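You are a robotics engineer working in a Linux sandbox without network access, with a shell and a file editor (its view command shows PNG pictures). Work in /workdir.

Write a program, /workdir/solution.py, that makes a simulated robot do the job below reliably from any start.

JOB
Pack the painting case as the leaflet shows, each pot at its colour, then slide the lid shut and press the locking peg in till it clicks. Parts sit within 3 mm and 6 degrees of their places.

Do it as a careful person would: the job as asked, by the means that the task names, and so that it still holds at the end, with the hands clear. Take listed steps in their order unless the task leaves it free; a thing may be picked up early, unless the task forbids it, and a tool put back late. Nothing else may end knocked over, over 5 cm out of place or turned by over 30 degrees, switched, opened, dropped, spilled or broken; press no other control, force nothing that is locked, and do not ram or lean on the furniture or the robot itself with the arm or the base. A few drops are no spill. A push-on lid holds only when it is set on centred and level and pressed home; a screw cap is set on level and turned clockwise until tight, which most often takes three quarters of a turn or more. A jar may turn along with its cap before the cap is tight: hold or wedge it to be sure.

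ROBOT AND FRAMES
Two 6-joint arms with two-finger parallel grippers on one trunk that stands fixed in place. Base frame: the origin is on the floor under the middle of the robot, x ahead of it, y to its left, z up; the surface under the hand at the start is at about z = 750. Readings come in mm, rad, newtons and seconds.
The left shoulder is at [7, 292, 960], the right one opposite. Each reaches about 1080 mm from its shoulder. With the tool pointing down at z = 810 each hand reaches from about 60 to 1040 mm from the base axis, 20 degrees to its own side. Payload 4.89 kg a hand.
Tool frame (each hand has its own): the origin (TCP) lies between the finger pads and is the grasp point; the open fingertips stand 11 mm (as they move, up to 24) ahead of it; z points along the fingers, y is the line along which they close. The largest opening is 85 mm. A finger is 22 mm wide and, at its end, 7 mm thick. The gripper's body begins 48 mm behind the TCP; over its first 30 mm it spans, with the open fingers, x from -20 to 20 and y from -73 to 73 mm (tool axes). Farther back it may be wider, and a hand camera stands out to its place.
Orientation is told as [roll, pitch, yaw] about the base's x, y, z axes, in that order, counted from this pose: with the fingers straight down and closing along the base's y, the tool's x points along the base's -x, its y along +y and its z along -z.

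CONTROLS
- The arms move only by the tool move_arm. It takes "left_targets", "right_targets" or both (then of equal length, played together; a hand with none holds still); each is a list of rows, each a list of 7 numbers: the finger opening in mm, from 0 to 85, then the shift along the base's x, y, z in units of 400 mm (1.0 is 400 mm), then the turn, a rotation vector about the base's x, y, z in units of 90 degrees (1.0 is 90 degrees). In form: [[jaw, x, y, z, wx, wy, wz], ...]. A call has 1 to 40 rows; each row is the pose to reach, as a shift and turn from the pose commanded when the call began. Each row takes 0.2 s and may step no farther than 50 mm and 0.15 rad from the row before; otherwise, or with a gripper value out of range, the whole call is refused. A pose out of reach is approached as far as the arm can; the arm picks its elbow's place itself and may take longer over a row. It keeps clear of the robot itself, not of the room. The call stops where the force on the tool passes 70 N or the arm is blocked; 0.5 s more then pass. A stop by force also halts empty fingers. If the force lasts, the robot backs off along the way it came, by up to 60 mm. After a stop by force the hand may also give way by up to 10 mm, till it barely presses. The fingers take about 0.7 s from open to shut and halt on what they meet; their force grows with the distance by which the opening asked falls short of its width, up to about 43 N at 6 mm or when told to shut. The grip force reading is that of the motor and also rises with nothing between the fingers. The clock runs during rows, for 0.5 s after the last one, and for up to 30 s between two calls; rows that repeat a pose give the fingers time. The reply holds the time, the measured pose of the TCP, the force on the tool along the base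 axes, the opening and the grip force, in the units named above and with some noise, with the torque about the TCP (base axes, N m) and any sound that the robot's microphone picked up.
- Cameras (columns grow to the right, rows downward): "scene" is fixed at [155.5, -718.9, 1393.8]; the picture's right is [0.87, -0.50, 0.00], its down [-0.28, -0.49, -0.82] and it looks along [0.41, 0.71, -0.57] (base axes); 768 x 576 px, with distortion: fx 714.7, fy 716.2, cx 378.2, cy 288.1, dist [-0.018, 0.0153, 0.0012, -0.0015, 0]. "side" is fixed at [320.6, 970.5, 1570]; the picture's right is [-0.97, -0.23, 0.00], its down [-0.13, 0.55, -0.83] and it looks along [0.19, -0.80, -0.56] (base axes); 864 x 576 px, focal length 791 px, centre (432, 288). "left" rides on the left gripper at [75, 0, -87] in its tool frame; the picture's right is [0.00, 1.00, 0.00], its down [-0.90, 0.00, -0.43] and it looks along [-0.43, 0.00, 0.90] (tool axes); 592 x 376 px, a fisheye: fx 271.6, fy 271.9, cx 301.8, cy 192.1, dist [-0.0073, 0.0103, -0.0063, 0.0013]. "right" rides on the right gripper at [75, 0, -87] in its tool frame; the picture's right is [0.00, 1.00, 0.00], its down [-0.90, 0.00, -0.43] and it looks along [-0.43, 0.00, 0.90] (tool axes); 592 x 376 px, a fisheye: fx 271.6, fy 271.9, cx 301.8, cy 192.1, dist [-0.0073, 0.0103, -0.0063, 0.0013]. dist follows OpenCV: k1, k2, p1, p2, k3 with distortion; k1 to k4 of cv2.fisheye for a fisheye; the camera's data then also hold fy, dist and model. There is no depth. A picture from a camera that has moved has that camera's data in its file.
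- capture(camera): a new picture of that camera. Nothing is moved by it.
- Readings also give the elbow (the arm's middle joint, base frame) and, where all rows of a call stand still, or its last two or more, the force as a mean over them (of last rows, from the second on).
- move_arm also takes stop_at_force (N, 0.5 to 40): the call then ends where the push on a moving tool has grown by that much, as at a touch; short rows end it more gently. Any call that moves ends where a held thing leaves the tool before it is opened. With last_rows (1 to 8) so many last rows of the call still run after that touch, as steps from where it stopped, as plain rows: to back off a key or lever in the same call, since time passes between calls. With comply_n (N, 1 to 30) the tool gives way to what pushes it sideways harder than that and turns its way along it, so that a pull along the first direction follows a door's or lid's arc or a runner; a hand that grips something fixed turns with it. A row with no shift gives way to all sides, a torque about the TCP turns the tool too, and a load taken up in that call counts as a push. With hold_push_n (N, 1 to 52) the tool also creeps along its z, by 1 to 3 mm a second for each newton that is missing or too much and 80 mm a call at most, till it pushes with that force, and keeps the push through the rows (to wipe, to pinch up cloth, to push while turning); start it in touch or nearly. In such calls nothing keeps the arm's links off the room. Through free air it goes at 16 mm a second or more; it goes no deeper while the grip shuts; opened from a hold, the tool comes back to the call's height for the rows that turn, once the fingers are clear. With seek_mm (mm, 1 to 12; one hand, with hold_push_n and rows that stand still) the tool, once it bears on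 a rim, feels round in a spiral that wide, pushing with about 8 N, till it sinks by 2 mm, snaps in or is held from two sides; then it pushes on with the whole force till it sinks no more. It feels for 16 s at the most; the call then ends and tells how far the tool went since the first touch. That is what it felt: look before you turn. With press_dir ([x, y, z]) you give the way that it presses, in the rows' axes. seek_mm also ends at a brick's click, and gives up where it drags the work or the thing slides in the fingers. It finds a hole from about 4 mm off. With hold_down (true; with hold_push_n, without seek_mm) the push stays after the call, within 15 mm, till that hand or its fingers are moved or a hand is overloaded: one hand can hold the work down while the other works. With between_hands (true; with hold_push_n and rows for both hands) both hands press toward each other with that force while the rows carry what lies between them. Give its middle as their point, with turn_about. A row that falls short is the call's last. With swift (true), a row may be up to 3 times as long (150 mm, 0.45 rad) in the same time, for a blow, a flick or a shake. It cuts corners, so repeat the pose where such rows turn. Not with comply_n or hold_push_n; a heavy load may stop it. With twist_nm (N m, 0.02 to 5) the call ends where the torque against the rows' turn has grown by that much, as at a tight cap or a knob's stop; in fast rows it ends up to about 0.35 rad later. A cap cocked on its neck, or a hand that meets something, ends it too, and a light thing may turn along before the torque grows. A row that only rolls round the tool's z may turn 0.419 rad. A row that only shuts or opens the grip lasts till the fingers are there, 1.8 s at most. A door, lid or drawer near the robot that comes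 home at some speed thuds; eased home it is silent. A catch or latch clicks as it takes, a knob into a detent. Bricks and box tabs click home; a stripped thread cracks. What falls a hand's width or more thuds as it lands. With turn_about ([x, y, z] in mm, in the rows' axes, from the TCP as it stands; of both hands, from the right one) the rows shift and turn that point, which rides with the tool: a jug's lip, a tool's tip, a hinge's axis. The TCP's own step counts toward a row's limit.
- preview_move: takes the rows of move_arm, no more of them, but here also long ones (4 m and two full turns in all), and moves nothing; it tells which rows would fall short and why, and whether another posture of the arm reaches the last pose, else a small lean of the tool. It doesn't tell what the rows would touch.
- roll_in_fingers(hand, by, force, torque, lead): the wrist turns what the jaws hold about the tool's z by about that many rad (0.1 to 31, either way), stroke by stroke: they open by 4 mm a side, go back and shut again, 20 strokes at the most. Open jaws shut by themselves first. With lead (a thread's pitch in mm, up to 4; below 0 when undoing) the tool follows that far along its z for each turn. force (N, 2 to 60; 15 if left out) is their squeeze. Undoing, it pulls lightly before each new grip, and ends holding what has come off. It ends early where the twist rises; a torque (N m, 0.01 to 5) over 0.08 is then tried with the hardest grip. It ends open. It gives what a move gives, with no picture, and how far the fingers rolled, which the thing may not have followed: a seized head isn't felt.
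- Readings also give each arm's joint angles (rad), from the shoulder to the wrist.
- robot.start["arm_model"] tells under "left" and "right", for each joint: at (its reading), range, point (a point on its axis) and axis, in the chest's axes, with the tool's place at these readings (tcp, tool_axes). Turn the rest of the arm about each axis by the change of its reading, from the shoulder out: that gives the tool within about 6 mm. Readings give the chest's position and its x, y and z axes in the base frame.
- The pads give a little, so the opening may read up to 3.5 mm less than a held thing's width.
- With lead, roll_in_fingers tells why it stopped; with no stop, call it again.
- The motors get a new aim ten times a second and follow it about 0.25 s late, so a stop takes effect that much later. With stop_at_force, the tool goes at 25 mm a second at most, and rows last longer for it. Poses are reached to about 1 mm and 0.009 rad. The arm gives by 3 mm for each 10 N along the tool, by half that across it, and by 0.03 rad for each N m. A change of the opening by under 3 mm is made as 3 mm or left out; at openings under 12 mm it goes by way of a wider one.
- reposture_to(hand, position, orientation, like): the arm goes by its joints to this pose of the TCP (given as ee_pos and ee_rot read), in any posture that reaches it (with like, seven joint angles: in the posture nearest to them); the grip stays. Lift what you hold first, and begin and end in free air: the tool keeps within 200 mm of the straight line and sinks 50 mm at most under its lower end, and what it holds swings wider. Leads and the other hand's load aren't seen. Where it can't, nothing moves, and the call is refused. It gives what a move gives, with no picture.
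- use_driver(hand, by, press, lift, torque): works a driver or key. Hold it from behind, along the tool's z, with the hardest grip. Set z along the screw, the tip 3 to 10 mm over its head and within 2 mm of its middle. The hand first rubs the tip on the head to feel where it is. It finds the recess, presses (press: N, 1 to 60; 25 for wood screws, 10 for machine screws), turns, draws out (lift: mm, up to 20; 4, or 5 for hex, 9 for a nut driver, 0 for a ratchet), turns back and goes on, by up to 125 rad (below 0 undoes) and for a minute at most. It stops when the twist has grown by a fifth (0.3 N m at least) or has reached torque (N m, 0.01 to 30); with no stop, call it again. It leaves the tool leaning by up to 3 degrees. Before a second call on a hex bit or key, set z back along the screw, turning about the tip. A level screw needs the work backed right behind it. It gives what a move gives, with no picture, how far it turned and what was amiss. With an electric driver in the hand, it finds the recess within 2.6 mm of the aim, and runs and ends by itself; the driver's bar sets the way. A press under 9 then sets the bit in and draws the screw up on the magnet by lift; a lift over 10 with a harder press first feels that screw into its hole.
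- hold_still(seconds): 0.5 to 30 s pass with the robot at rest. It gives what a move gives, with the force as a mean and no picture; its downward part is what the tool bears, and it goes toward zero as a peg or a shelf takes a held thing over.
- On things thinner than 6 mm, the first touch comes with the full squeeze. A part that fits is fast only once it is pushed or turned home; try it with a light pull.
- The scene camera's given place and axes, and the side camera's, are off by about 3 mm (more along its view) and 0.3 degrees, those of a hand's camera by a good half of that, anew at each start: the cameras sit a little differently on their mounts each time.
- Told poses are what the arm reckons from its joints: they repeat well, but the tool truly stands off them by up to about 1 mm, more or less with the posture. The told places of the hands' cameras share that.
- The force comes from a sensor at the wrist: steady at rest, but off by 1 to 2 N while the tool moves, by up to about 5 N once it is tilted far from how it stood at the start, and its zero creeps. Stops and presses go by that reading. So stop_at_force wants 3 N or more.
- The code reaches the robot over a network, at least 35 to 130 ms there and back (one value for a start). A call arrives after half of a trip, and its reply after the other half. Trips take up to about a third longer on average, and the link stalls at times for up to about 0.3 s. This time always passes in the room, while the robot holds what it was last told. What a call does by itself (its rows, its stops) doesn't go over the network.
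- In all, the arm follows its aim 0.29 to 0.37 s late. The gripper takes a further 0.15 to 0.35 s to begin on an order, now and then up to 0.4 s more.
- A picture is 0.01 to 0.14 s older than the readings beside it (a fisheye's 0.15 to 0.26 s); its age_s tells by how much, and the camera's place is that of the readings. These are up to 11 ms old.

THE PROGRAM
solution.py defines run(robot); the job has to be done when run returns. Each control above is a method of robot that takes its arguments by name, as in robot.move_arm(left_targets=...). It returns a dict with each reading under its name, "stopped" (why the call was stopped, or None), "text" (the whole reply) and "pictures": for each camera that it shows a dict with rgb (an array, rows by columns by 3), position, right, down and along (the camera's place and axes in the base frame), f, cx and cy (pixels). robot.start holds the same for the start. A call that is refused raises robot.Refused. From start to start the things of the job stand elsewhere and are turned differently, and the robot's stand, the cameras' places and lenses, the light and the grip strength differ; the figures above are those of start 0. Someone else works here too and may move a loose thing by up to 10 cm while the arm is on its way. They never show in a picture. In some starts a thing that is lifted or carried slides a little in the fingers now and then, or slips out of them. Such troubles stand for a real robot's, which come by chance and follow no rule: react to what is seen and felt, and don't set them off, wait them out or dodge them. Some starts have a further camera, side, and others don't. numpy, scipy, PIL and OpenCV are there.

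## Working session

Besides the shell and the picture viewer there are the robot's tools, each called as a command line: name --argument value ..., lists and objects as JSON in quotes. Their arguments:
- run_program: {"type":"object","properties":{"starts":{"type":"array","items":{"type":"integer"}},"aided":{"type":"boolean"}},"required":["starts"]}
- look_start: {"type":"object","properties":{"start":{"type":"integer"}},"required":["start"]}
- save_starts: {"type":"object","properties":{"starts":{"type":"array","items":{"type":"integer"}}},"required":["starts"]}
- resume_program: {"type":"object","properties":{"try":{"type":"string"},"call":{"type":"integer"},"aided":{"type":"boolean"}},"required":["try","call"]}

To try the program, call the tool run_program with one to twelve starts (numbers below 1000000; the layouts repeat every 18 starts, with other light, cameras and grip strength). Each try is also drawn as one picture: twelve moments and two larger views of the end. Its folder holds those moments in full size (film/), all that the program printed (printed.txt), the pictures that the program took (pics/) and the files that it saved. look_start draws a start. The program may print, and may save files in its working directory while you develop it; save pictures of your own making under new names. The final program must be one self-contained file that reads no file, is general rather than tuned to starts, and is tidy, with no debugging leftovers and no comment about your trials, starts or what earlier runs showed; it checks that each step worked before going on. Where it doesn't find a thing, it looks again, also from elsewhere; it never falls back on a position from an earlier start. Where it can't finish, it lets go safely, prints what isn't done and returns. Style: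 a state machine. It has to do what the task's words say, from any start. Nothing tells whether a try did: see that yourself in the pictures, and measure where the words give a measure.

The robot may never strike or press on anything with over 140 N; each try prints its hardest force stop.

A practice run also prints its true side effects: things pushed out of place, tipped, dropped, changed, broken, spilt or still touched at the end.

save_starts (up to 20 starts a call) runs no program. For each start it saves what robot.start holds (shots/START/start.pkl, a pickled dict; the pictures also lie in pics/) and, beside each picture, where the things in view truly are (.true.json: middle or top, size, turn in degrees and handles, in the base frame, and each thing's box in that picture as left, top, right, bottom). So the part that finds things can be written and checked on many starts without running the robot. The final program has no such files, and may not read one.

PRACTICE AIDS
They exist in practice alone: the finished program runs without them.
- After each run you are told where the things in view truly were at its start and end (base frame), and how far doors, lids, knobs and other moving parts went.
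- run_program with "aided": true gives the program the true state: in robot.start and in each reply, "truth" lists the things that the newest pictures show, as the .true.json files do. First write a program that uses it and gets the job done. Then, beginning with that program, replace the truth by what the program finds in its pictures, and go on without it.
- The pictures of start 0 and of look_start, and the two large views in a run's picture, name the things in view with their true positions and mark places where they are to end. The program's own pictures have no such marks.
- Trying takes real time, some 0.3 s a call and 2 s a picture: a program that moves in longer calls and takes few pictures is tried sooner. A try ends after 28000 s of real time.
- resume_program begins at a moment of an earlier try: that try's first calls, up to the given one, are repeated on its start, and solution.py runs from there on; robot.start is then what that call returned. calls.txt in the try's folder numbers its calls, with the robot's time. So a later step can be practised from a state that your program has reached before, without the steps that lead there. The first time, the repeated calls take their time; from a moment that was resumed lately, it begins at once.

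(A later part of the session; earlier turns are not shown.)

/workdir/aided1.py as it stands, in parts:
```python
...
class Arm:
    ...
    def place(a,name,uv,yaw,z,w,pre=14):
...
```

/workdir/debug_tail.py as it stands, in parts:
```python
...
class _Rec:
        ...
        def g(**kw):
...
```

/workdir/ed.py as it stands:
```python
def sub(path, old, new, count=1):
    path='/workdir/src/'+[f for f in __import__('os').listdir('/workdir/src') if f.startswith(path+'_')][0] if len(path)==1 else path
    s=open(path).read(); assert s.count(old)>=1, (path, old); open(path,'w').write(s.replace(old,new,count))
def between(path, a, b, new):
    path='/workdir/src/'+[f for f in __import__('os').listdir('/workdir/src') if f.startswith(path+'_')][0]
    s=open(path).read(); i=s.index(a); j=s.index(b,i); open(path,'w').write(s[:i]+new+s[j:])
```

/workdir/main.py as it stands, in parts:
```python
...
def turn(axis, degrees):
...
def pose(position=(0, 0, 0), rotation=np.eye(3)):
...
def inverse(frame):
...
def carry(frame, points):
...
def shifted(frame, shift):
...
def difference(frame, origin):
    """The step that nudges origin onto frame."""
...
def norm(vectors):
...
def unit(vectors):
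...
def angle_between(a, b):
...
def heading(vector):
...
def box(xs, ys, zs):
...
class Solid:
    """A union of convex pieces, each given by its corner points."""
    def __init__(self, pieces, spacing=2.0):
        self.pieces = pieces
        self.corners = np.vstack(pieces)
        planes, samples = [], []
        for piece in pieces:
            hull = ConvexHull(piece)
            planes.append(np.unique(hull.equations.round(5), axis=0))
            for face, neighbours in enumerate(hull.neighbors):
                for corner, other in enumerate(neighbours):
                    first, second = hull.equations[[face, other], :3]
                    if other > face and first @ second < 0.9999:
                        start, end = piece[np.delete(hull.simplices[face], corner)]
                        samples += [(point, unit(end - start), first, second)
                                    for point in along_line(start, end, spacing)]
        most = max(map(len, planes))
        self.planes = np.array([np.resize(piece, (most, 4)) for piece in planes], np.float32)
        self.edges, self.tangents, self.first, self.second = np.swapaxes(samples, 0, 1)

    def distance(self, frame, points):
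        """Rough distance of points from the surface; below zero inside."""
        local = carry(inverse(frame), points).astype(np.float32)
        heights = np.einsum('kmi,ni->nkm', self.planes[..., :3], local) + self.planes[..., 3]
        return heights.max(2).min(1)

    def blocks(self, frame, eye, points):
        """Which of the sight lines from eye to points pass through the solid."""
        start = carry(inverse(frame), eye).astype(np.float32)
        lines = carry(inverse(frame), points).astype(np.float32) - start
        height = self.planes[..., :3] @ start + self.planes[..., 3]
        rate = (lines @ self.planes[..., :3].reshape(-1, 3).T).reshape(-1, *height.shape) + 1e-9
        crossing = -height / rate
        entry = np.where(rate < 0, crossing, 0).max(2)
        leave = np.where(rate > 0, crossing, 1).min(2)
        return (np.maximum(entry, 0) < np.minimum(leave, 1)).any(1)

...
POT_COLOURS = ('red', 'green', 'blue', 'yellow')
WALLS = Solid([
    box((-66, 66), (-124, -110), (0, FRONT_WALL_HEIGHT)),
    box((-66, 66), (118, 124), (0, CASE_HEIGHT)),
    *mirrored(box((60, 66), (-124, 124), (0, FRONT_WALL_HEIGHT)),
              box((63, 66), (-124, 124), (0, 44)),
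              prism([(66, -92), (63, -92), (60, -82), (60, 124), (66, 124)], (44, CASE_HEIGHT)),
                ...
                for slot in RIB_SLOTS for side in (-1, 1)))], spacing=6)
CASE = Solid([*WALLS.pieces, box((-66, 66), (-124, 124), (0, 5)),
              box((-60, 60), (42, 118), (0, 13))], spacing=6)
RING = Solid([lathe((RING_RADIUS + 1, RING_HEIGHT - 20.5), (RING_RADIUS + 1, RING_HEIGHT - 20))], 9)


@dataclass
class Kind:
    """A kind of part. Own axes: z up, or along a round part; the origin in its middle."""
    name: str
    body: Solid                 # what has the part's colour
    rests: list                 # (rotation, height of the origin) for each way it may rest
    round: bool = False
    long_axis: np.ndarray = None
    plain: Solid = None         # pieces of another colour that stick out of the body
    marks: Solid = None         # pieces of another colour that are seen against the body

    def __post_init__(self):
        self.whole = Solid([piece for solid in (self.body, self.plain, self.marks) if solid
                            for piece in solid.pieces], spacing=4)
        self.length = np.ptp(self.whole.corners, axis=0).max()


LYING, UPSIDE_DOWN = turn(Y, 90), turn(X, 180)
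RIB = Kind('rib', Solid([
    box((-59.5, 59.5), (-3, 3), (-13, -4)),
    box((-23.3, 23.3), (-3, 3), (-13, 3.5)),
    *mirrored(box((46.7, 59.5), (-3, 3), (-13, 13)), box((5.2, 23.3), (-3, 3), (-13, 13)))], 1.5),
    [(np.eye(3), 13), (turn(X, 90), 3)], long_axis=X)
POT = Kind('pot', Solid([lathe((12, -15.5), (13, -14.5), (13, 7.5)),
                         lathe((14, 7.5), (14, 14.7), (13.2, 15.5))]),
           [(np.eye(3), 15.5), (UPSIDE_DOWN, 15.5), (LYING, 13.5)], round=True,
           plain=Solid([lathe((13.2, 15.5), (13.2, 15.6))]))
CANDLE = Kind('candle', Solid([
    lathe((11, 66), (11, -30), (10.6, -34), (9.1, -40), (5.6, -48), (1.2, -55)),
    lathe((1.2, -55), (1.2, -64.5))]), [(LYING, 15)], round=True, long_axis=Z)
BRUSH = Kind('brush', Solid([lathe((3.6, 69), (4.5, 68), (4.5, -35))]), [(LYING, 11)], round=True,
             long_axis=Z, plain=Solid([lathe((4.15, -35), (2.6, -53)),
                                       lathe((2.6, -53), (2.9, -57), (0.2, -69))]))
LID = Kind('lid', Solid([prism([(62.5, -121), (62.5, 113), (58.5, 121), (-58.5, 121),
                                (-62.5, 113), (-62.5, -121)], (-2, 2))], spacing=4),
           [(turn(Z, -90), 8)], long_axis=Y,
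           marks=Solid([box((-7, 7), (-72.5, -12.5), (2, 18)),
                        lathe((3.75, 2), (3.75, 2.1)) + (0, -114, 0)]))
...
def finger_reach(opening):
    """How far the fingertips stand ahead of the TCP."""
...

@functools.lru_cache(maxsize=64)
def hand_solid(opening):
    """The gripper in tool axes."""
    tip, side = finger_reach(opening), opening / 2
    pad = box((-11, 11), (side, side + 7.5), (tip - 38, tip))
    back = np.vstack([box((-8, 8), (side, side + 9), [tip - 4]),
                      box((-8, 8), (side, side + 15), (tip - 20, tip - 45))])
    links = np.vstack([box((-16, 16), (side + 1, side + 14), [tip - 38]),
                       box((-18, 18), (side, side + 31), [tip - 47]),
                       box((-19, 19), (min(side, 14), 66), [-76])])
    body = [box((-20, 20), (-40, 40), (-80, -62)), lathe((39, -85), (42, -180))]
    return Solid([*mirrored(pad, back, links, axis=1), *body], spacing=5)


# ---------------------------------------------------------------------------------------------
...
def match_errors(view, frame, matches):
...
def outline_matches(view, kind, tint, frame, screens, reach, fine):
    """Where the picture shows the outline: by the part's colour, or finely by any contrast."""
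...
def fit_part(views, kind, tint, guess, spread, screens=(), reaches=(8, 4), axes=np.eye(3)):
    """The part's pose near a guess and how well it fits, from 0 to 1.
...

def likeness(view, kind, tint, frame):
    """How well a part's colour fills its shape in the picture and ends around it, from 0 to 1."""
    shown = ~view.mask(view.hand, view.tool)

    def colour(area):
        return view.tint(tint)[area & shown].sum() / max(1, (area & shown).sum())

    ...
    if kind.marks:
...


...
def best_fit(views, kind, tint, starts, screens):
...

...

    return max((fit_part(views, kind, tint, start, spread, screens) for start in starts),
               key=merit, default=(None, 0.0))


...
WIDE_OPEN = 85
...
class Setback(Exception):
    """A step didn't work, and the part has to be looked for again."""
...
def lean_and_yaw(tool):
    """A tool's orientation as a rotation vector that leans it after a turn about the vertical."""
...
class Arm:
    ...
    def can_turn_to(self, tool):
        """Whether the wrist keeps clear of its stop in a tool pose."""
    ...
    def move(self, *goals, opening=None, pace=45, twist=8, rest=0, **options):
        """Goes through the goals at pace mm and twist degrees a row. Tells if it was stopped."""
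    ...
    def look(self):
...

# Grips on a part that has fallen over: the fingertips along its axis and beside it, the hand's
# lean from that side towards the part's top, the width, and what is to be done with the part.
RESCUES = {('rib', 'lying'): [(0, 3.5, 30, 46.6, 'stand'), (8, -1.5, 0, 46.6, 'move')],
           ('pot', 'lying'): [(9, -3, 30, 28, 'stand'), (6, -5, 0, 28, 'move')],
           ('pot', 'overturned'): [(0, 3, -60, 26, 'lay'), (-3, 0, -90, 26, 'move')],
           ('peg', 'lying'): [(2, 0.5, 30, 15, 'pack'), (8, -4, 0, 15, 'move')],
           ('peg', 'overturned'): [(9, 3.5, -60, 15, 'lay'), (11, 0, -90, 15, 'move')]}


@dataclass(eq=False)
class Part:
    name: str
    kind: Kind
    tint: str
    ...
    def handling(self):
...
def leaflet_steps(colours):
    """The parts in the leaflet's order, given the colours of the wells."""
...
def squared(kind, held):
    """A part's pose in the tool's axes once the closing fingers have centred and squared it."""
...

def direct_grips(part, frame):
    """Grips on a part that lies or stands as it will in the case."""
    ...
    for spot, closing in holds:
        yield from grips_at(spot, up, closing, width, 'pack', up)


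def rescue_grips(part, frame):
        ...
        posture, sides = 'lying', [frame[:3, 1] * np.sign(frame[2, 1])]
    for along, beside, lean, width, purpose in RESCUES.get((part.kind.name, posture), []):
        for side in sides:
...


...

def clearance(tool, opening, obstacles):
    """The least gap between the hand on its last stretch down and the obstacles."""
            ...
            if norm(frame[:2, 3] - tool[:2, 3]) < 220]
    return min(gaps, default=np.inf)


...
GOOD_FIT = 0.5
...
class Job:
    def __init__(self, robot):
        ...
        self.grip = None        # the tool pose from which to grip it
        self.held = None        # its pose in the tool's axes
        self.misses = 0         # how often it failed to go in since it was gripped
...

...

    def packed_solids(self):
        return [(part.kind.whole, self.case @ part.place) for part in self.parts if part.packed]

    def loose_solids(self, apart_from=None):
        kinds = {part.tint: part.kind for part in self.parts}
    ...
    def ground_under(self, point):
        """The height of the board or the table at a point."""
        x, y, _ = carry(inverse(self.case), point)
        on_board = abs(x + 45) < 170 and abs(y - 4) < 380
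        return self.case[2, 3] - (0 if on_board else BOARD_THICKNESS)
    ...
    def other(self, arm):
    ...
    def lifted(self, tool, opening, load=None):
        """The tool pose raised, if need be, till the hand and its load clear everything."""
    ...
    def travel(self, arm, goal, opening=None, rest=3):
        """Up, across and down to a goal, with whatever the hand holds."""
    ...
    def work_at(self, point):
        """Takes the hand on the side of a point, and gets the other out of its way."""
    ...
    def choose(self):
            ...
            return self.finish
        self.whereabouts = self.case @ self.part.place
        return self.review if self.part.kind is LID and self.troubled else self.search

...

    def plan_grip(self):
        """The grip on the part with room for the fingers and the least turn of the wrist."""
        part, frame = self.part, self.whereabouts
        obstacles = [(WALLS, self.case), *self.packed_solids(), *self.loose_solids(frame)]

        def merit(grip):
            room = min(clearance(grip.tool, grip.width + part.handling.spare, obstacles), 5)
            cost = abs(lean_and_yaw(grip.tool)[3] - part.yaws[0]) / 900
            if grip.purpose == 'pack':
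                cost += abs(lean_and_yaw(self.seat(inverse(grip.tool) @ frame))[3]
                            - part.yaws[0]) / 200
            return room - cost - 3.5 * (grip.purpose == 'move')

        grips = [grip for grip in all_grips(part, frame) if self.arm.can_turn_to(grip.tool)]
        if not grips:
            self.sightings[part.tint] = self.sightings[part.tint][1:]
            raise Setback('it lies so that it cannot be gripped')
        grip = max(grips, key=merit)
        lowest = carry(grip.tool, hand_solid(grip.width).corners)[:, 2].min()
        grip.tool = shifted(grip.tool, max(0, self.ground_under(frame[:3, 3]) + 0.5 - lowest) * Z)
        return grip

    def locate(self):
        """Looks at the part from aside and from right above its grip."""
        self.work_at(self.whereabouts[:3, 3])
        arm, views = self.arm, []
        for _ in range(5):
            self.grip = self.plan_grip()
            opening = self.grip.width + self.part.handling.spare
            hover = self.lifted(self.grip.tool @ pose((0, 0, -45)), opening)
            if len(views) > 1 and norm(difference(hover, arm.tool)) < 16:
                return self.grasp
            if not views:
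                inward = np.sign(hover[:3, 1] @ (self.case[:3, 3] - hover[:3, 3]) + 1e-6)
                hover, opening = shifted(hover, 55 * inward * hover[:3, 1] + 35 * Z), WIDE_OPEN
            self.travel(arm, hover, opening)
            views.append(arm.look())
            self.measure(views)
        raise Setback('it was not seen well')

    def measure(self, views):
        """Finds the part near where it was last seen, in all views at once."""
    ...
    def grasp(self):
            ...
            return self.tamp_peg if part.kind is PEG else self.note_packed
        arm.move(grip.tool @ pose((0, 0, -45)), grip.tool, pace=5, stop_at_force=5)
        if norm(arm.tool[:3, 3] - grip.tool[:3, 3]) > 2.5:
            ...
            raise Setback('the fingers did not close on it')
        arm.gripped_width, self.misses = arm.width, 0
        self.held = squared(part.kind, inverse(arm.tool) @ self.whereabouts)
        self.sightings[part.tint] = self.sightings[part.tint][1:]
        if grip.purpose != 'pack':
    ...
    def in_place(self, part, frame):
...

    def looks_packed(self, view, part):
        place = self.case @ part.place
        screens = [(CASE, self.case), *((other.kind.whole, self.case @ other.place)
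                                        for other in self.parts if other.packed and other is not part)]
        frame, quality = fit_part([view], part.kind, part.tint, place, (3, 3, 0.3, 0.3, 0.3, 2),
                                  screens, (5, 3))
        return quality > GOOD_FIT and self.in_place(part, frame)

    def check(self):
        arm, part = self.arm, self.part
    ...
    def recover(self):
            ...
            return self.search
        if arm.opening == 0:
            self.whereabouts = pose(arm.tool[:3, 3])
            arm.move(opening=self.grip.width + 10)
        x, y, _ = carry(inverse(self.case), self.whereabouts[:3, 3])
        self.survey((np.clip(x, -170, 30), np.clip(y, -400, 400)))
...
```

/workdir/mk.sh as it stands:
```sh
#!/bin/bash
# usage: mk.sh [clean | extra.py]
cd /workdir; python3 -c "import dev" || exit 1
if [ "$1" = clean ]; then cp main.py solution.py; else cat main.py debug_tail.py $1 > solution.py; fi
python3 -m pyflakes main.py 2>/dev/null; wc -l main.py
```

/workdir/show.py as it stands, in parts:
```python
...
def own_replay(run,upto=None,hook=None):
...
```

View /workdir/a.png

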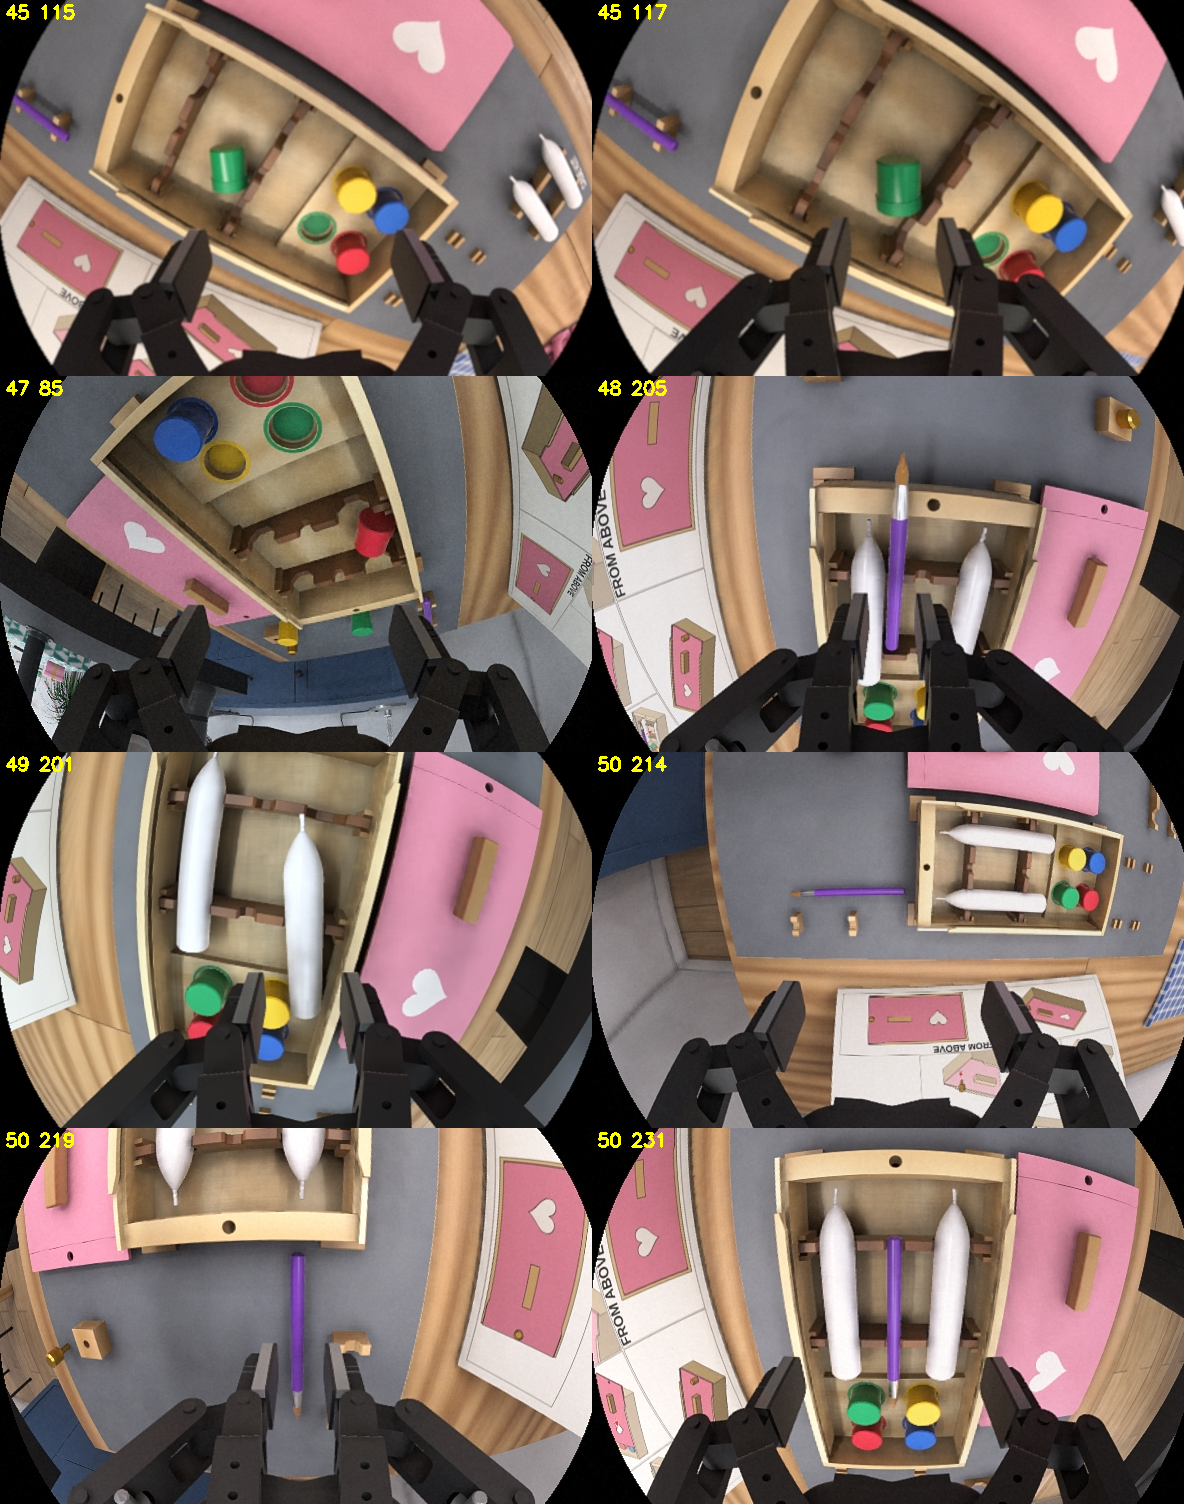

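```bash
cd /workdir && cat > t15.py <<'E'
from show import *
def tip_support(views, frame, screens=()):
    total=0
    for view in views:
        matches = outline_matches(view, BRUSH, 'purple', frame, screens, 2, True)
        misses, weights = match_errors(view, frame, matches)
        total += ((np.abs(misses) < 1.2) * weights)[matches[0][:, 2] < -37].sum()
    return total/(32*len(views))
for run in sys.argv[1:]:
    m,job=own_replay(run)
    o=[]
    for n,w,views,kind,tint,fr,q in m._FITS:
        if tint=='purple' and q>.5:
            o.append(f'{w[:4]}{len(views)} {tip_support(views,fr):.2f}/{tip_support(views,fr@pose((0,0,34),UPSIDE_DOWN)):.2f}')
    print(run,' | '.join(o),flush=True)
E
(python3 t15.py 019_start50 019_start48 016_start39 016_start43 > o1.txt 2>&1 &  python3 t15.py 019_start46 016_start41 016_start42 016_start44 > o2.txt 2>&1; wait); cat o1.txt o2.txt | cut -c1-700
```

```text
019_start50 w1 1.23/0.04 | w1 1.28/0.12 | w1 0.16/0.42 | w1 1.31/0.49 | w2 1.37/0.28 | w1 1.13/0.09 | w1 0.08/1.09 | w2 0.23/0.85 | w1 0.26/0.82 | w1 0.26/0.59 | w1 0.11/0.98 | w1 0.00/1.20
019_start48 w1 1.11/0.06 | w1 1.27/0.05 | w1 1.15/0.05 | w1 1.13/0.56 | w2 1.27/0.34 | w1 1.22/0.20 | w1 0.70/0.68 | w2 1.30/0.32 | w1 1.46/0.14 | w1 0.56/0.21 | w2 1.21/0.25 | w3 1.21/0.26 | w1 1.40/0.23 | w1 0.60/0.14 | w2 1.31/0.41 | w3 1.35/0.26 | w1 1.36/0.14 | w1 0.61/0.10 | w2 1.23/0.24 | w3 1.14/0.23 | w1 1.07/0.21 | w1 0.52/0.18 | w2 1.36/0.25 | w3 1.29/0.26 | w1 1.37/0.21 | w1 0.60/0.24 | w2 1.33/0.23 | w3 1.25/0.19 | w1 1.28/0.24 | w1 0.62/0.13 | w2 1.36/0.26 | w3 1.24/0.20 | w1 1.34/0.07 | w1 0.58/0.20 | w2 1.30/0.26 | w3 1.30/0.20 | w1 1.20/0.12
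016_start39 w1 1.20/0.02 | w1 1.22/0.35 | w2 1.29/0.20 | w1 1.01/0.05 | w1 1.01/0.03 | w1 1.03/0.05 | w1 1.02/0.03 | w1 1.02/0.78 | w1 1.15/0.16
016_start43 w1 0.95/0.10 | w1 1.21/0.43 | w2 1.23/0.34 | w1 1.05/0.15 | w1 1.09/0.13 | w1 0.85/0.13 | w1 1.05/0.15 | w1 0.58/0.12 | w1 1.07/0.38
019_start46 w1 1.14/0.14 | w1 1.24/0.05 | w1 0.95/0.56 | w2 0.76/0.35 | w1 1.27/0.45 | w1 1.07/0.28 | w2 1.04/0.39 | w1 1.02/0.52 | w1 1.05/0.37 | w1 0.69/0.36 | w1 1.05/0.24 | w1 0.56/0.00 | w1 1.07/0.39 | w1 0.00/0.15
016_start41 w1 1.11/0.06 | w1 1.02/0.06 | w1 1.06/0.33 | w2 1.04/0.27 | w1 1.05/0.13 | w1 1.03/0.09 | w1 1.07/0.10 | w1 1.17/0.13 | w1 0.51/0.15 | w1 1.17/0.31 | w1 1.12/0.44 | w1 0.00/0.25
016_start42 w1 1.08/0.14 | w1 0.97/0.47 | w2 0.87/0.40 | w1 0.85/0.09 | w1 0.90/0.09 | w1 0.88/0.09 | w1 0.95/0.08 | w1 0.52/0.09 | w1 0.94/0.24 | w1 1.10/0.31
016_start44 w1 0.84/0.01 | w1 1.14/0.24 | w2 1.16/0.18 | w1 0.97/0.03 | w1 0.91/0.00 | w1 0.61/0.00 | w1 0.96/0.03 | w1 0.53/0.04 | w1 0.88/0.44 | w1 1.03/0.15
```

```bash
cd /workdir && cat > e.py <<'E'
from ed import *
# brush direction
sub('f', '''def likeness(''', '''def reversal(views, frame):
    """How much more the pictures show of the brush's tip at its other end, from -1 to 1."""
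    def shown(view, option):
        matches = outline_matches(view, BRUSH, 'purple', option, (), 2, True)
        misses, weights = match_errors(view, option, matches)
        return weights[(np.abs(misses) < 1.2) & (matches[0][:, 2] < -37)].sum() / 42

    return np.mean([shown(view, frame @ BRUSH_REVERSED) - shown(view, frame) for view in views])


def likeness(''')
sub('f', '''    return max((fit_part(views, kind, tint, start, spread, screens) for start in starts),
               key=merit, default=(None, 0.0))
''', '''    frame, quality = max((fit_part(views, kind, tint, start, spread, screens) for start in starts),
                         key=merit, default=(None, 0.0))
    if kind is BRUSH and quality and reversal(views, frame) > 0:
        frame = frame @ BRUSH_REVERSED
    return frame, quality
''')
sub('b', "LID = Kind(", "BRUSH_REVERSED = pose((0, 0, 34), UPSIDE_DOWN)     # leaves its handle where it is\nLID = Kind(")
between('i', "    def looks_packed(", "    def check(", '''    def looks_packed(self, view, part):
        screens = [(CASE, self.case), *self.packed_solids(apart_from=part)]
        frame, quality = fit_part([view], part.kind, part.tint, self.case @ part.place,
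                                  (3, 3, 0.3, 0.3, 0.3, 2), screens, (5, 3))
        if part.kind is BRUSH and reversal([view], frame) > 0.33:
            return False
        return quality > GOOD_FIT and self.in_place(part, frame)

''')
between('i', "    def packed_solids(", "    def loose_solids(", '''    def packed_solids(self, apart_from=None):
        return [(part.kind.whole, self.case @ part.place) for part in self.parts
                if part.packed and part is not apart_from]

''')
# grips
sub('b', '''CASE = Solid([*WALLS.pieces, box((-66, 66), (-124, 124), (0, 5)),
              box((-60, 60), (42, 118), (0, 13))], spacing=6)
''', '''CASE_FLOOR = 5
FITTINGS = Solid([*WALLS.pieces, box((-60, 60), (42, 118), (0, 13))], spacing=6)
CASE = Solid([*FITTINGS.pieces, box((-66, 66), (-124, 124), (0, CASE_FLOOR))], spacing=6)
''')
between('h', "# Grips on a part that has fallen over:", "@dataclass(eq=False)", '''# Grips on a part that has fallen over: the fingertips along its axis and beside it, the hand's
# lean from that side towards the part's top, the width, and what is to be done with the part.
RESCUES = {('rib', 'lying'): (0, 3.5, 30, 46.6, 'stand'),
           ('pot', 'lying'): (9, -3, 30, 28, 'stand'),
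           ('pot', 'overturned'): (0, 3, -60, 26, 'lay'),
           ('peg', 'lying'): (2, 0.5, 30, 15, 'pack'),
           ('peg', 'overturned'): (9, 3.5, -60, 15, 'lay')}
AMPLE_ROOM = 5              # around the fingers
NARROW_SPARE = 6
MOVE_COST = 3.5             # the room that it is worth not to have to move a part first


''')
between('h', "@dataclass\nclass Grip:", "def direct_grips(", '''@dataclass
class Grip:
    tool: np.ndarray
    width: float
    opening: float          # of the fingers on their way down
    purpose: str            # pack, or set down on the board: move, stand or lay
    top: np.ndarray         # what is to point up when the part is set down, in the tool's axes
    cost: float = 0

    @property
    def approach(self):
        return self.tool @ pose((0, 0, -45))

    def holds(self, width):
        """Whether fingers that have closed to this width hold the part."""
        if self.purpose == 'move':
            return max(3, self.width - 13) < width < self.width + 2
        return abs(width - self.width + 0.4) < 1.6


def grips_at(part, tip, up, closing, width, purpose, top, cost=0):
    """The grips with the fingertips at a point: the hand either way round, wide or narrow."""
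    for across in (unit(np.cross(up, closing)), -unit(np.cross(up, closing))):
        rotation = np.array([across, np.cross(across, up), -up]).T
        tool = pose(tip + finger_reach(width) * up, rotation)
        for spare in (part.handling.spare, NARROW_SPARE):
            yield Grip(tool, width, width + spare, purpose, top @ rotation, cost)


''')
sub('h', "grips_at(spot, up, closing, width, 'pack', up)", "grips_at(part, spot, up, closing, width, 'pack', up)")
between('h', "    for along, beside, lean, width, purpose in RESCUES", "def clearance(", '''    if (part.kind.name, posture) not in RESCUES:
        return
    along, beside, lean, width, purpose = RESCUES[part.kind.name, posture]
    for side in sides:
        up = np.cos(np.radians(lean)) * side + np.sin(np.radians(lean)) * axis
        tip = frame[:3, 3] + along * axis + beside * side
        top = side if purpose == 'lay' else axis
        for grip in grips_at(part, tip, up, np.cross(axis, side), width, purpose, top):
            if grip.top[0] > -0.1:
                yield grip


def proper_grips(part, frame):
    fallen = part.kind.long_axis is not Z and frame[2, 2] < 0.8
    grips = (rescue_grips if fallen else direct_grips)(part, frame)
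    return [grip for grip in grips if angle_between(grip.tool[:3, 2], -Z) < 42]


def makeshift_grips(part, frame):
    """Grips across any stretch of a part, which serve to get it out of a tight place."""
    kind, centre = part.kind, frame[:3, 3]
    points = carry(frame, kind.whole.edges) - centre
    axis = frame[:3, :3] @ (Z if kind.round else kind.long_axis)
    widest = np.ptp(kind.whole.corners, axis=0).tolist()
    widest = sorted(widest)[1] + 11
    for yaw, (roll, pitch), slide in itertools.product(
            heading(axis) + np.arange(0, 180, 15), ((0, 0), (18, 0), (-18, 0), (0, 22), (0, -22)),
            np.linspace(-0.33, 0.33, 7)):
        axes = turn(Z, yaw) @ turn(X, roll) @ turn(Y, pitch)
        local = points @ axes
        stretch = local[np.abs(local[:, 0] - slide * kind.length) < 11]
        if len(stretch) < 10 or np.ptp(stretch[:, 1]) > widest:
            continue
        _, middle, height = (stretch.min(0) + stretch.max(0)) / 2
        width = np.ptp(stretch[:, 1])
        for depth in (4.5, 1.5):
            tip = centre + axes @ (slide * kind.length, middle, height - depth)
            cost = (MOVE_COST + 2 * abs(slide) + abs(roll + pitch) / 40 - depth / 4
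                    + (width + 11 - widest).clip(0) / 8 + 1.2)
            yield from grips_at(part, tip, axes[:, 2], axes[:, 1], width, 'move', axes[:, 2], cost)


''')
between('h', "def clearance(", "    return min(gaps", '''@functools.lru_cache(maxsize=64)
def hand_points(opening):
    """Points on the fingers and on the level of their tips between them, in tool axes."""
    points, tip = hand_solid(opening).edges, finger_reach(opening)
    between = box((-11, 0, 11), np.arange(-opening / 2, opening / 2, 4), [tip])
    return np.vstack([points[points[:, 2] > tip - 75], between])


def clearance(grip, obstacles):
    """The least gap between the open fingers and the part or the obstacles."""
    points = carry(grip.tool, hand_points(round(grip.opening)))
    gaps = [solid.distance(frame, points).min() for solid, frame in obstacles
            if norm(frame[:2, 3] - grip.tool[:2, 3]) < 220]
''')
sub('h', "    return min(gaps, default=np.inf)", "    return min(*gaps, (grip.opening - grip.width) / 2, AMPLE_ROOM)")
between('i', "    def plan_grip(", "    def measure(", '''    def plan_grip(self):
        """The grip with the most room for the fingers, less what it costs in turns and detours."""
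        part, frame = self.part, self.whereabouts
        obstacles = [(FITTINGS, self.case), *self.packed_solids(), *self.loose_solids(frame)]

        def cost(grip):
            total = grip.cost + abs(lean_and_yaw(grip.tool)[3] - part.yaws[0]) / 900
            if grip.purpose == 'pack':
                seat = self.seat(inverse(grip.tool) @ frame)
                total += abs(lean_and_yaw(seat)[3] - part.yaws[0]) / 200
            total += 2.2 * sum(grip.resembles(failed) for failed in self.failed_grips)
            return total - 0.3 * (self.grip is not None and grip.resembles(self.grip))

        best, merit = None, -np.inf
        for family in (proper_grips, makeshift_grips):
            if family is makeshift_grips and (part.kind is LID or merit > AMPLE_ROOM - MOVE_COST):
                break
            grips = [grip for grip in family(part, frame) if self.arm.can_turn_to(grip.tool)]
            for price, grip in sorted(zip(map(cost, grips), grips), key=lambda pair: pair[0]):
                if min(AMPLE_ROOM, (grip.opening - grip.width) / 2) - price > merit:
                    best, merit = max((best, merit), (grip, clearance(grip, obstacles) - price),
                                      key=lambda pair: pair[1])
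        if best is None:
            self.sightings[part.tint] = self.sightings[part.tint][1:]
            raise Setback('it lies so that it cannot be gripped')
        lowest = carry(best.tool, hand_solid(best.width).corners)[:, 2].min()
        best.tool = shifted(best.tool, max(0, self.ground_under(frame[:3, 3]) + 0.5 - lowest) * Z)
        return best

    def locate(self):
        """Looks at the part from aside and from right above its grip."""
        self.work_at(self.whereabouts[:3, 3])
        arm, views, self.grip = self.arm, [], None
        while True:
            self.grip = self.plan_grip()
            opening = self.grip.opening
            hover = self.lifted(self.grip.approach, opening)
            if len(views) > 1 and norm(difference(hover, arm.tool)) < 16:
                return self.grasp
            if not views:
                inward = np.sign(hover[:3, 1] @ (self.case[:3, 3] - hover[:3, 3]) + 1e-6)
                hover, opening = shifted(hover, 55 * inward * hover[:3, 1] + 35 * Z), WIDE_OPEN
            self.travel(arm, hover, opening)
            if len(views) > 3:
                return self.grasp
            views.append(arm.look())
            self.measure(views)

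''')
between('i', "        arm.move(grip.tool @ pose((0, 0, -45)), grip.tool, pace=5", "        arm.gripped_width, self.misses =", '''        arm.move(grip.approach, grip.tool, opening=grip.opening, pace=5, stop_at_force=5)
        blocked = norm(arm.tool[:3, 3] - grip.tool[:3, 3]) > 2.5
        if grip.purpose == 'move' or not blocked:
            arm.move(opening=0)
        if arm.opening or not grip.holds(arm.width):
            self.failed_grips.append(grip)
            arm.move(opening=grip.opening)
            arm.move(grip.approach, pace=15)
            raise Setback('the fingers met something on their way down' if blocked
                          else 'the fingers did not close on it')
''')
sub('i', '''        self.held = squared(part.kind, inverse(arm.tool) @ self.whereabouts)
''', '''        self.held = inverse(arm.tool) @ self.whereabouts
        if grip.purpose != 'move':
            self.held = squared(part.kind, self.held)
''')
sub('i', '''        if arm.opening == 0:
            self.whereabouts = pose(arm.tool[:3, 3])
            arm.move(opening=self.grip.width + 10)
''', '''        if arm.opening == 0:
            self.whereabouts = pose(arm.tool[:3, 3])
            arm.move(opening=self.grip.opening)
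''')
sub('i', '''        self.held = None        # its''', '''        self.failed_grips = []
        self.held = None        # its''')
sub('i', '''        self.whereabouts = self.case @ self.part.place
        return self.review''', '''        self.whereabouts, self.failed_grips = self.case @ self.part.place, []
        return self.review''')
sub('h', '''    def holds(self, width):''', '''    def resembles(self, other):
        return (norm(self.tool[:3, 3] - other.tool[:3, 3]) < 6
                and abs(self.tool[:3, 1] @ other.tool[:3, 1]) > 0.98)

    def holds(self, width):''')
sub('i', '''        """The height of the board or the table at a point."""
        x, y, _ = carry(inverse(self.case), point)
''', '''        """The height of the case's floor, the board or the table at a point."""
        x, y, _ = carry(inverse(self.case), point)
        if abs(x) < 66 and abs(y) < 124:
            return self.case[2, 3] + CASE_FLOOR
''')
E
python3 e.py; cat > t16.py <<'E'
from show import *
import time,io,contextlib
class Stop(BaseException): pass
for run,n in (('019_start45',117),('019_start47',87),('019_start48',205),('019_start49',201)):
    m,old=own_replay(run,n)
    job=Job(types.SimpleNamespace(start=old.readings)); job.case=old.case; job.parts=leaflet_steps([p.tint for p in old.parts[2:6]])
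    for a,b in zip(job.parts,old.parts): a.packed=b.packed
    job.part=job.parts[old.parts.index(old.part)]; job.sightings=old.sightings; job.whereabouts=old.whereabouts; job.arm=getattr(job,old.arm.side)
    obstacles = [(FITTINGS, job.case), *job.packed_solids(), *job.loose_solids(job.whereabouts)]
    for k in range(3):
        t=time.time(); g=job.plan_grip(); f=inverse(job.case)@g.tool
        print(run,g.purpose,'w %.1f o %.1f room %.1f cost %.1f'%(g.width,g.opening,clearance(g,obstacles),g.cost),'tip',carry(f,(0,0,finger_reach(g.width))),'z',f[:3,2],'y',f[:3,1],'%.1fs'%(time.time()-t)); job.failed_grips.append(g)
E
python3 t16.py
```

```text
019_start45 move w 34.2 o 48.2 room 4.2 cost 5.0 tip [  7.12 -32.87  13.34] z [-0.  0. -1.] y [-0.9   0.43  0.  ] 4.1s
019_start45 move w 33.8 o 47.8 room 4.4 cost 5.5 tip [ 16.7  -29.76  17.48] z [-0.  0. -1.] y [-0.83 -0.56 -0.  ] 4.0s
019_start45 move w 33.7 o 47.7 room 5.0 cost 6.2 tip [ 18.37 -32.28  21.45] z [ 0.21 -0.31 -0.93] y [-0.83 -0.56 -0.  ] 4.0s
019_start47 stand w 28.0 o 34.0 room -2.6 cost 0.0 tip [ 45.55 -28.77  15.93] z [-0.22 -0.42 -0.88] y [ 0.89 -0.46  0.  ] 8.1s
019_start47 move w 31.8 o 37.8 room 0.4 cost 4.5 tip [ 35.35 -33.67  14.49] z [ 0.  0. -1.] y [-0.46 -0.89 -0.  ] 9.0s
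019_start47 move w 34.7 o 40.7 room 0.4 cost 5.1 tip [ 31.62 -33.58  14.44] z [ 0.  0. -1.] y [0.21 0.98 0.  ] 9.1s
019_start48 move w 10.1 o 24.1 room 5.0 cost 4.4 tip [ 18.95 -91.23  35.67] z [ 0.31  0.   -0.95] y [-0.95 -0.01 -0.31] 1.2s
019_start48 move w 9.0 o 23.0 room 4.8 cost 4.5 tip [ 17.56 -91.25  38.45] z [-0.  0. -1.] y [-1.   -0.01  0.  ] 1.3s
019_start48 move w 9.0 o 23.0 room 4.5 cost 4.3 tip [ 17.57 -92.3   36.86] z [-0.    0.37 -0.93] y [-1.   -0.01  0.  ] 1.3s
019_start49 move w 21.2 o 35.2 room 5.0 cost 4.7 tip [-29.94 -45.92  30.15] z [-0.31  0.02 -0.95] y [-0.95  0.05  0.31] 1.0s
019_start49 move w 21.4 o 35.4 room 5.0 cost 4.7 tip [-26.93 -44.95  30.08] z [-0.3  -0.06 -0.95] y [-0.93 -0.2   0.31] 1.1s
019_start49 move w 21.3 o 35.3 room 5.0 cost 4.7 tip [-23.84 -45.4   30.27] z [-0.28 -0.14 -0.95] y [ 0.85  0.43 -0.31] 1.3s
```

```bash
cd /workdir && cat > e.py <<'E'
from ed import *
between('a', "    def distance(", "    def blocks(", '''    def gap(self, frame, points, reach):
        """Rough least distance of points from the surface, up to reach; below zero inside."""
        local = carry(inverse(frame), points).astype(np.float32)
        local = local[(np.abs(local - np.clip(local, *self.bounds)) < reach).all(1)]
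        heights = (local @ self.planes[..., :3].reshape(-1, 3).T).reshape(-1, *self.planes.shape[:2])
        return (heights + self.planes[..., 3]).max(2).min(initial=reach)

''')
sub('a', "        planes, samples = [], []\n", "        self.bounds = self.corners.min(0), self.corners.max(0)\n        planes, samples = [], []\n")
between('h', "def clearance(", "AMPLE_ROOM)\n", '''def clearance(grip, obstacles):
    """The least gap between the open fingers and the part or the obstacles."""
    points = carry(grip.tool, hand_points(round(grip.opening)))
    return min(grip.play, *(solid.gap(frame, points, AMPLE_ROOM) for solid, frame in obstacles), ''')
sub('h', ", AMPLE_ROOM)\n", ")\n")
sub('h', '''    def resembles(self''', '''    @property
    def play(self):
        return min((self.opening - self.width) / 2, AMPLE_ROOM)

    def resembles(self''')
sub('i', '''                if min(AMPLE_ROOM, (grip.opening - grip.width) / 2) - price > merit:
                    best, merit = max((best, merit), (grip, clearance(grip, obstacles) - price),
                                      key=lambda pair: pair[1])
''', '''                if grip.play - price > merit:
                    room = clearance(grip, obstacles)
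                    best, merit = max((best, merit), (grip, min(room, 3 * room - 5) - price),
                                      key=lambda pair: pair[1])
''')
E
python3 e.py; tail -8 src/h_grips.py; cat > t17.py <<'E'
from dev import *
import time,types
rd={f'{s}_{k}':v for s in('left','right') for k,v in(('ee_pos',[500,0,1000]),('ee_rot',[0,0,0]))}
job=Job(types.SimpleNamespace(start=rd)); job.case=pose((600,0,759)); job.parts=leaflet_steps(POT_COLOURS); job.arm=job.right
for p in job.parts[:2]: p.packed=True
job.part=job.parts[2]; rng=np.random.default_rng(int(sys.argv[1]))
obstacles = [(FITTINGS, job.case), *job.packed_solids()]
def free(f): return min(s.gap(fr,carry(f,POT.whole.edges),5) for s,fr in obstacles)>0
for k in range(20):
    while True:
        f=job.case@pose((rng.uniform(-50,50),rng.uniform(-100,30),18.6),turn(Z,rng.uniform(0,360))@LYING)
        if free(f): break
    d=np.cross(Z,f[:3,2])*rng.choice([-1,1])
    if k%4:
        while free(shifted(f,d)): f=shifted(f,d)
    job.whereabouts=f; t=time.time(); g=job.plan_grip()
    print(f[:2,3]-job.case[:2,3],'%4.0f'%(heading(f[:3,2])%180),g.purpose,'room %.1f cost %.1f w %.0f'%(clearance(g,obstacles),g.cost,g.width),'%.1fs'%(time.time()-t),flush=True)
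E
python3 t17.py 0 > o1.txt & python3 t17.py 1 > o2.txt; wait; paste o1.txt o2.txt | column -t -s$'\t'
```

```text
def clearance(grip, obstacles):
    """The least gap between the open fingers and the part or the obstacles."""
    points = carry(grip.tool, hand_points(round(grip.opening)))
    return min(grip.play, *(solid.gap(frame, points, AMPLE_ROOM) for solid, frame in obstacles))

bash: column: command not found
```

```bash
cd /workdir && paste o1.txt o2.txt
```

```text
[-20.03 -45.05]   10 move room 5.0 cost 5.3 w 38 1.2s	[ 32.77 -46.8 ]   18 move room 1.9 cost 5.7 w 35 1.9s
[39.73 22.05]  129 move room 0.7 cost 4.9 w 33 1.6s	[ 35.   -24.76]  119 move room 0.1 cost 6.3 w 36 1.3s
[ 27.29 -22.8 ]  107 move room 3.0 cost 4.2 w 28 1.0s	[-3.63 18.76]  166 move room 5.0 cost 4.6 w 36 0.7s
[-38.06 -23.65]  108 move room 0.5 cost 5.4 w 26 1.5s	[-44.58 -27.99]   94 move room 0.5 cost 5.2 w 31 1.5s
[ -0.01 -44.72]   43 move room 5.0 cost 4.9 w 35 0.8s	[ 33.99 -33.77]    4 move room 3.0 cost 4.5 w 28 1.0s
[ 44.89 -40.19]   93 move room 0.7 cost 5.4 w 38 1.4s	[ 40.   -45.89]   32 move room 0.6 cost 6.4 w 37 1.3s
[-44.12 -41.22]  103 move room 1.9 cost 5.8 w 34 1.4s	[-31.86 -23.69]   71 move room 1.5 cost 5.4 w 33 1.4s
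[-4.72 17.16]   15 move room 4.9 cost 4.6 w 36 0.7s	[ 19.08 -45.01]   31 move room 5.0 cost 5.0 w 34 0.8s
[ 23.2  -20.13]   10 move room 3.0 cost 5.5 w 38 1.1s	[-18.7  -25.03]  170 move room 5.0 cost 5.3 w 38 0.8s
[ -4.66 -20.62]  172 move room 5.0 cost 4.4 w 31 0.7s	[-43.26 -36.27]   77 move room 0.8 cost 5.0 w 34 1.4s
[17.24 25.49]  153 move room 5.0 cost 5.7 w 34 1.0s	[ 14.01 -22.84]  103 move room 5.0 cost 4.0 w 28 0.7s
[  2.68 -85.46]  173 move room 3.5 cost 4.2 w 31 0.9s	[ 39.76 -41.15]   54 move room 1.7 cost 5.8 w 34 1.6s
[  7.77 -21.71]  166 move room 5.0 cost 4.4 w 31 0.7s	[-11.85 -34.51]    6 move room 5.0 cost 4.0 w 31 0.6s
[-36.9 -87.9]   81 move room -1.5 cost 5.0 w 28 1.5s	[ -5.63 -44.93]   46 move room 5.0 cost 4.9 w 33 0.7s
[44.   23.33]   96 move room -0.0 cost 5.2 w 31 1.4s	[-39.42 -40.64]  140 move room 0.9 cost 5.2 w 26 1.4s
[-38.11 -88.63]   25 move room -1.9 cost 5.8 w 32 1.4s	[-23.95 -86.33]  167 move room 4.2 cost 6.5 w 38 1.3s
[ 21.09 -40.15]    3 move room 5.0 cost 5.2 w 37 0.8s	[ 17.47 -25.83]   57 move room 5.0 cost 4.4 w 29 0.7s
[-42.62 -24.11]   71 move room -0.3 cost 4.9 w 35 1.3s	[-40.86 -28.72]   52 move room 1.9 cost 5.8 w 34 1.4s
[ 32.02 -19.49]  176 move room 0.8 cost 6.7 w 38 1.3s	[  2.11 -47.15]  165 move room 5.0 cost 4.4 w 31 0.7s
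[ 35.13 -23.62]  152 move room 0.9 cost 6.6 w 37 1.4s	[  4.74 -24.82]  138 move room 5.0 cost 4.9 w 33 0.7s
```

```bash
cd /workdir && grep -n "^> search candle\|INJ" runs/019_start49/log.txt | head -8; sed -i 's/job.grip = s\[.grip.\] and Grip(\*\*s\[.grip.\])/job.grip = Grip(**s["grip"]) if s["grip"] and "opening" in s["grip"] else None/' mkresume.py; cat > once.py <<'E'

def _inject(job):
    choose = job.choose; part = job.part
    job.choose = lambda: None if part.packed else choose()
E
python3 mkresume.py "019_start45:search:green pot:1" "019_start47:search:red pot:1" 019_start48:search:brush:1 019_start49:search:candle:3 019_start50:search:brush:1; ./mk.sh "resume.py once.py"
```

```text
61:!! INJECTED rib
321:!! INJECTED green pot
365:> search candle 
375:> search candle 
408:> search candle 
428:!! INJECTED candle
437:> search candle 
457:> search candle 
019_start45 call 113
019_start47 call 83
019_start48 call 201
019_start49 call 196
019_start50 call 214
1708 main.py
```

resume_program --try "019_start45" --call 113

```text
start 45: the program ran to its end; ended at 303 s after 44 calls; force stops 0; side effects: none; picture: runs/020_start45/film.png
truly, at the start (base frame, mm): notched rib middle [680.0, 175.0, 772.0], turned -90.0 degrees; notched rib middle [680.0, 225.0, 772.0], turned -90.0 degrees; blank candle middle [497.0, 229.0, 778.0], turned 0.0 degrees; blank candle middle [549.0, 229.0, 778.0], turned 0.0 degrees; kit brush middle [736.0, -264.0, 777.0], turned -180.0 degrees; red paint pot middle [578.0, -362.0, 774.0], turned 25.0 degrees; green paint pot middle [690.0, -178.0, 774.0], turned 25.0 degrees; blue paint pot middle [665.0, -275.0, 774.0], turned -90.0 degrees; yellow paint pot middle [636.0, -198.0, 774.0],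 turned -153.0 degrees; sliding lid middle [520.0, -33.0, 777.0], turned -90.0 degrees; locking peg middle [456.0, -219.0, 775.0], turned -69.0 degrees; painting case middle [665.0, -19.0, 783.0], turned -90.0 degrees; case kit board middle [620.0, -15.0, 764.0], turned -90.0 degrees; case leaflet middle [923.0, -65.0, 883.0], turned -86.0 degrees
truly, at the end (base frame, mm): notched rib middle [665.0, -87.0, 777.0], turned -90.0 degrees; notched rib middle [666.0, -20.0, 777.0], turned -90.0 degrees; blank candle middle [497.0, 229.0, 778.0], turned 0.0 degrees; blank candle middle [549.0, 229.0, 778.0], turned 0.0 degrees; kit brush middle [736.0, -264.0, 777.0], turned -180.0 degrees; red paint pot middle [689.0, 77.0, 779.0], turned 34.0 degrees; green paint pot middle [690.0, 43.0, 779.0], turned -87.0 degrees; blue paint pot middle [641.0, 77.0, 779.0], turned -90.0 degrees; yellow paint pot middle [641.0, 43.0, 779.0], turned -153.0 degrees; sliding lid middle [520.0, -33.0, 777.0], turned -90.0 degrees; locking peg middle [456.0, -219.0, 775.0], turned -69.0 degrees; painting case middle [665.0, -19.0, 783.0], turned -90.0 degrees; case kit board middle [620.0, -15.0, 764.0], turned -90.0 degrees; case leaflet middle [923.0, -65.0, 883.0], turned -86.0 degrees; tea towel middle [871.0, 600.0, 753.0], its own corners [[985.0, 767.0, 751.0], [981.0, 766.0, 753.0], [982.0, 759.0, 754.0], [982.0, 754.0, 756.0]], 26% lying open
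calls 44 cpu 6
```

resume_program --try "019_start47" --call 83

```text
start 47: the program ran to its end; ended at 251 s after 44 calls; force stops 0; side effects: none; picture: runs/021_start47/film.png
truly, at the start (base frame, mm): notched rib middle [630.0, 175.0, 772.0], turned -90.0 degrees; notched rib middle [630.0, 225.0, 772.0], turned -90.0 degrees; blank candle middle [447.0, 229.0, 778.0], turned 0.0 degrees; blank candle middle [499.0, 229.0, 778.0], turned 0.0 degrees; kit brush middle [685.0, -264.0, 777.0], turned 180.0 degrees; red paint pot middle [505.0, -364.0, 774.0], turned -30.0 degrees; green paint pot middle [599.0, -219.0, 774.0], turned -166.0 degrees; blue paint pot middle [612.0, -334.0, 774.0], turned -105.0 degrees; yellow paint pot middle [497.0, -207.0, 774.0], turned 145.0 degrees; sliding lid middle [470.0, -33.0, 777.0], turned -90.0 degrees; locking peg middle [479.0, -253.0, 775.0], turned 8.0 degrees; painting case middle [615.0, -19.0, 783.0], turned -90.0 degrees; case kit board middle [570.0, -15.0, 764.0], turned -90.0 degrees
truly, at the end (base frame, mm): notched rib middle [615.0, -87.0, 777.0], turned -90.0 degrees; notched rib middle [615.0, -21.0, 777.0], turned -90.0 degrees; blank candle middle [447.0, 229.0, 778.0], turned 0.0 degrees; blank candle middle [499.0, 229.0, 778.0], turned 0.0 degrees; kit brush middle [685.0, -264.0, 777.0], turned 180.0 degrees; red paint pot middle [639.0, 78.0, 779.0], turned 90.0 degrees; green paint pot middle [599.0, -219.0, 774.0], turned -166.0 degrees; blue paint pot middle [591.0, 78.0, 779.0], turned -105.0 degrees; yellow paint pot middle [497.0, -207.0, 774.0], turned 145.0 degrees; sliding lid middle [470.0, -33.0, 777.0], turned -90.0 degrees; locking peg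 middle [479.0, -253.0, 775.0], turned 8.0 degrees; painting case middle [615.0, -18.0, 783.0], turned -90.0 degrees; case kit board middle [570.0, -15.0, 764.0], turned -90.0 degrees; case leaflet middle [889.0, -85.0, 883.0], turned -81.0 degrees; tea towel middle [822.0, 600.0, 753.0], its own corners [[936.0, 767.0, 751.0], [931.0, 765.0, 753.0], [932.0, 758.0, 754.0], [932.0, 754.0, 756.0]], 26% lying open
calls 44 cpu 9
```

resume_program --try "019_start48" --call 201

```text
start 48: the program ran to its end; ended at 432 s after 33 calls; force stops 0; side effects: none; picture: runs/022_start48/film.png
truly, at the start (base frame, mm): notched rib middle [630.0, 225.0, 772.0], turned -90.0 degrees; notched rib middle [630.0, 275.0, 772.0], turned -90.0 degrees; blank candle middle [447.0, 279.0, 778.0], turned 0.0 degrees; blank candle middle [499.0, 279.0, 778.0], turned 0.0 degrees; kit brush middle [685.0, -214.0, 777.0], turned 180.0 degrees; red paint pot middle [591.0, -303.0, 774.0], turned 139.0 degrees; green paint pot middle [642.0, -128.0, 774.0], turned 73.0 degrees; blue paint pot middle [723.0, -229.0, 774.0], turned 16.0 degrees; yellow paint pot middle [550.0, -155.0, 774.0], turned -90.0 degrees; sliding lid middle [470.0, 17.0, 777.0], turned -90.0 degrees; locking peg middle [470.0, -170.0, 777.0], turned -90.0 degrees; painting case middle [615.0, 31.0, 783.0], turned -90.0 degrees; case kit board middle [570.0, 35.0, 764.0], turned -90.0 degrees; case leaflet middle [891.0, -28.0, 883.0], turned -94.0 degrees
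truly, at the end (base frame, mm): notched rib middle [614.0, -37.0, 777.0], turned -90.0 degrees; notched rib middle [615.0, 29.0, 777.0], turned -90.0 degrees; blank candle middle [579.0, -8.0, 784.0], turned 180.0 degrees; blank candle middle [650.0, -7.0, 784.0], turned 0.0 degrees; kit brush middle [615.0, -6.0, 785.0], turned -180.0 degrees; red paint pot middle [639.0, 128.0, 779.0], turned 140.0 degrees; green paint pot middle [639.0, 94.0, 779.0], turned 73.0 degrees; blue paint pot middle [591.0, 127.0, 779.0], turned 16.0 degrees; yellow paint pot middle [591.0, 93.0, 779.0], turned -91.0 degrees; sliding lid middle [470.0, 17.0, 777.0], turned -90.0 degrees; locking peg middle [470.0, -170.0, 777.0], turned -90.0 degrees; painting case middle [614.0, 31.0, 783.0], turned -90.0 degrees; case kit board middle [570.0, 35.0, 764.0], turned -90.0 degrees; case leaflet middle [891.0, -28.0, 883.0], turned -94.0 degrees; tea towel middle [822.0, 650.0, 753.0], its own corners [[936.0, 817.0, 751.0], [931.0, 815.0, 753.0], [932.0, 808.0, 754.0], [932.0, 804.0, 756.0]], 26% lying open
14 brush: it slipped out of the fingers
calls 33 cpu 7
```

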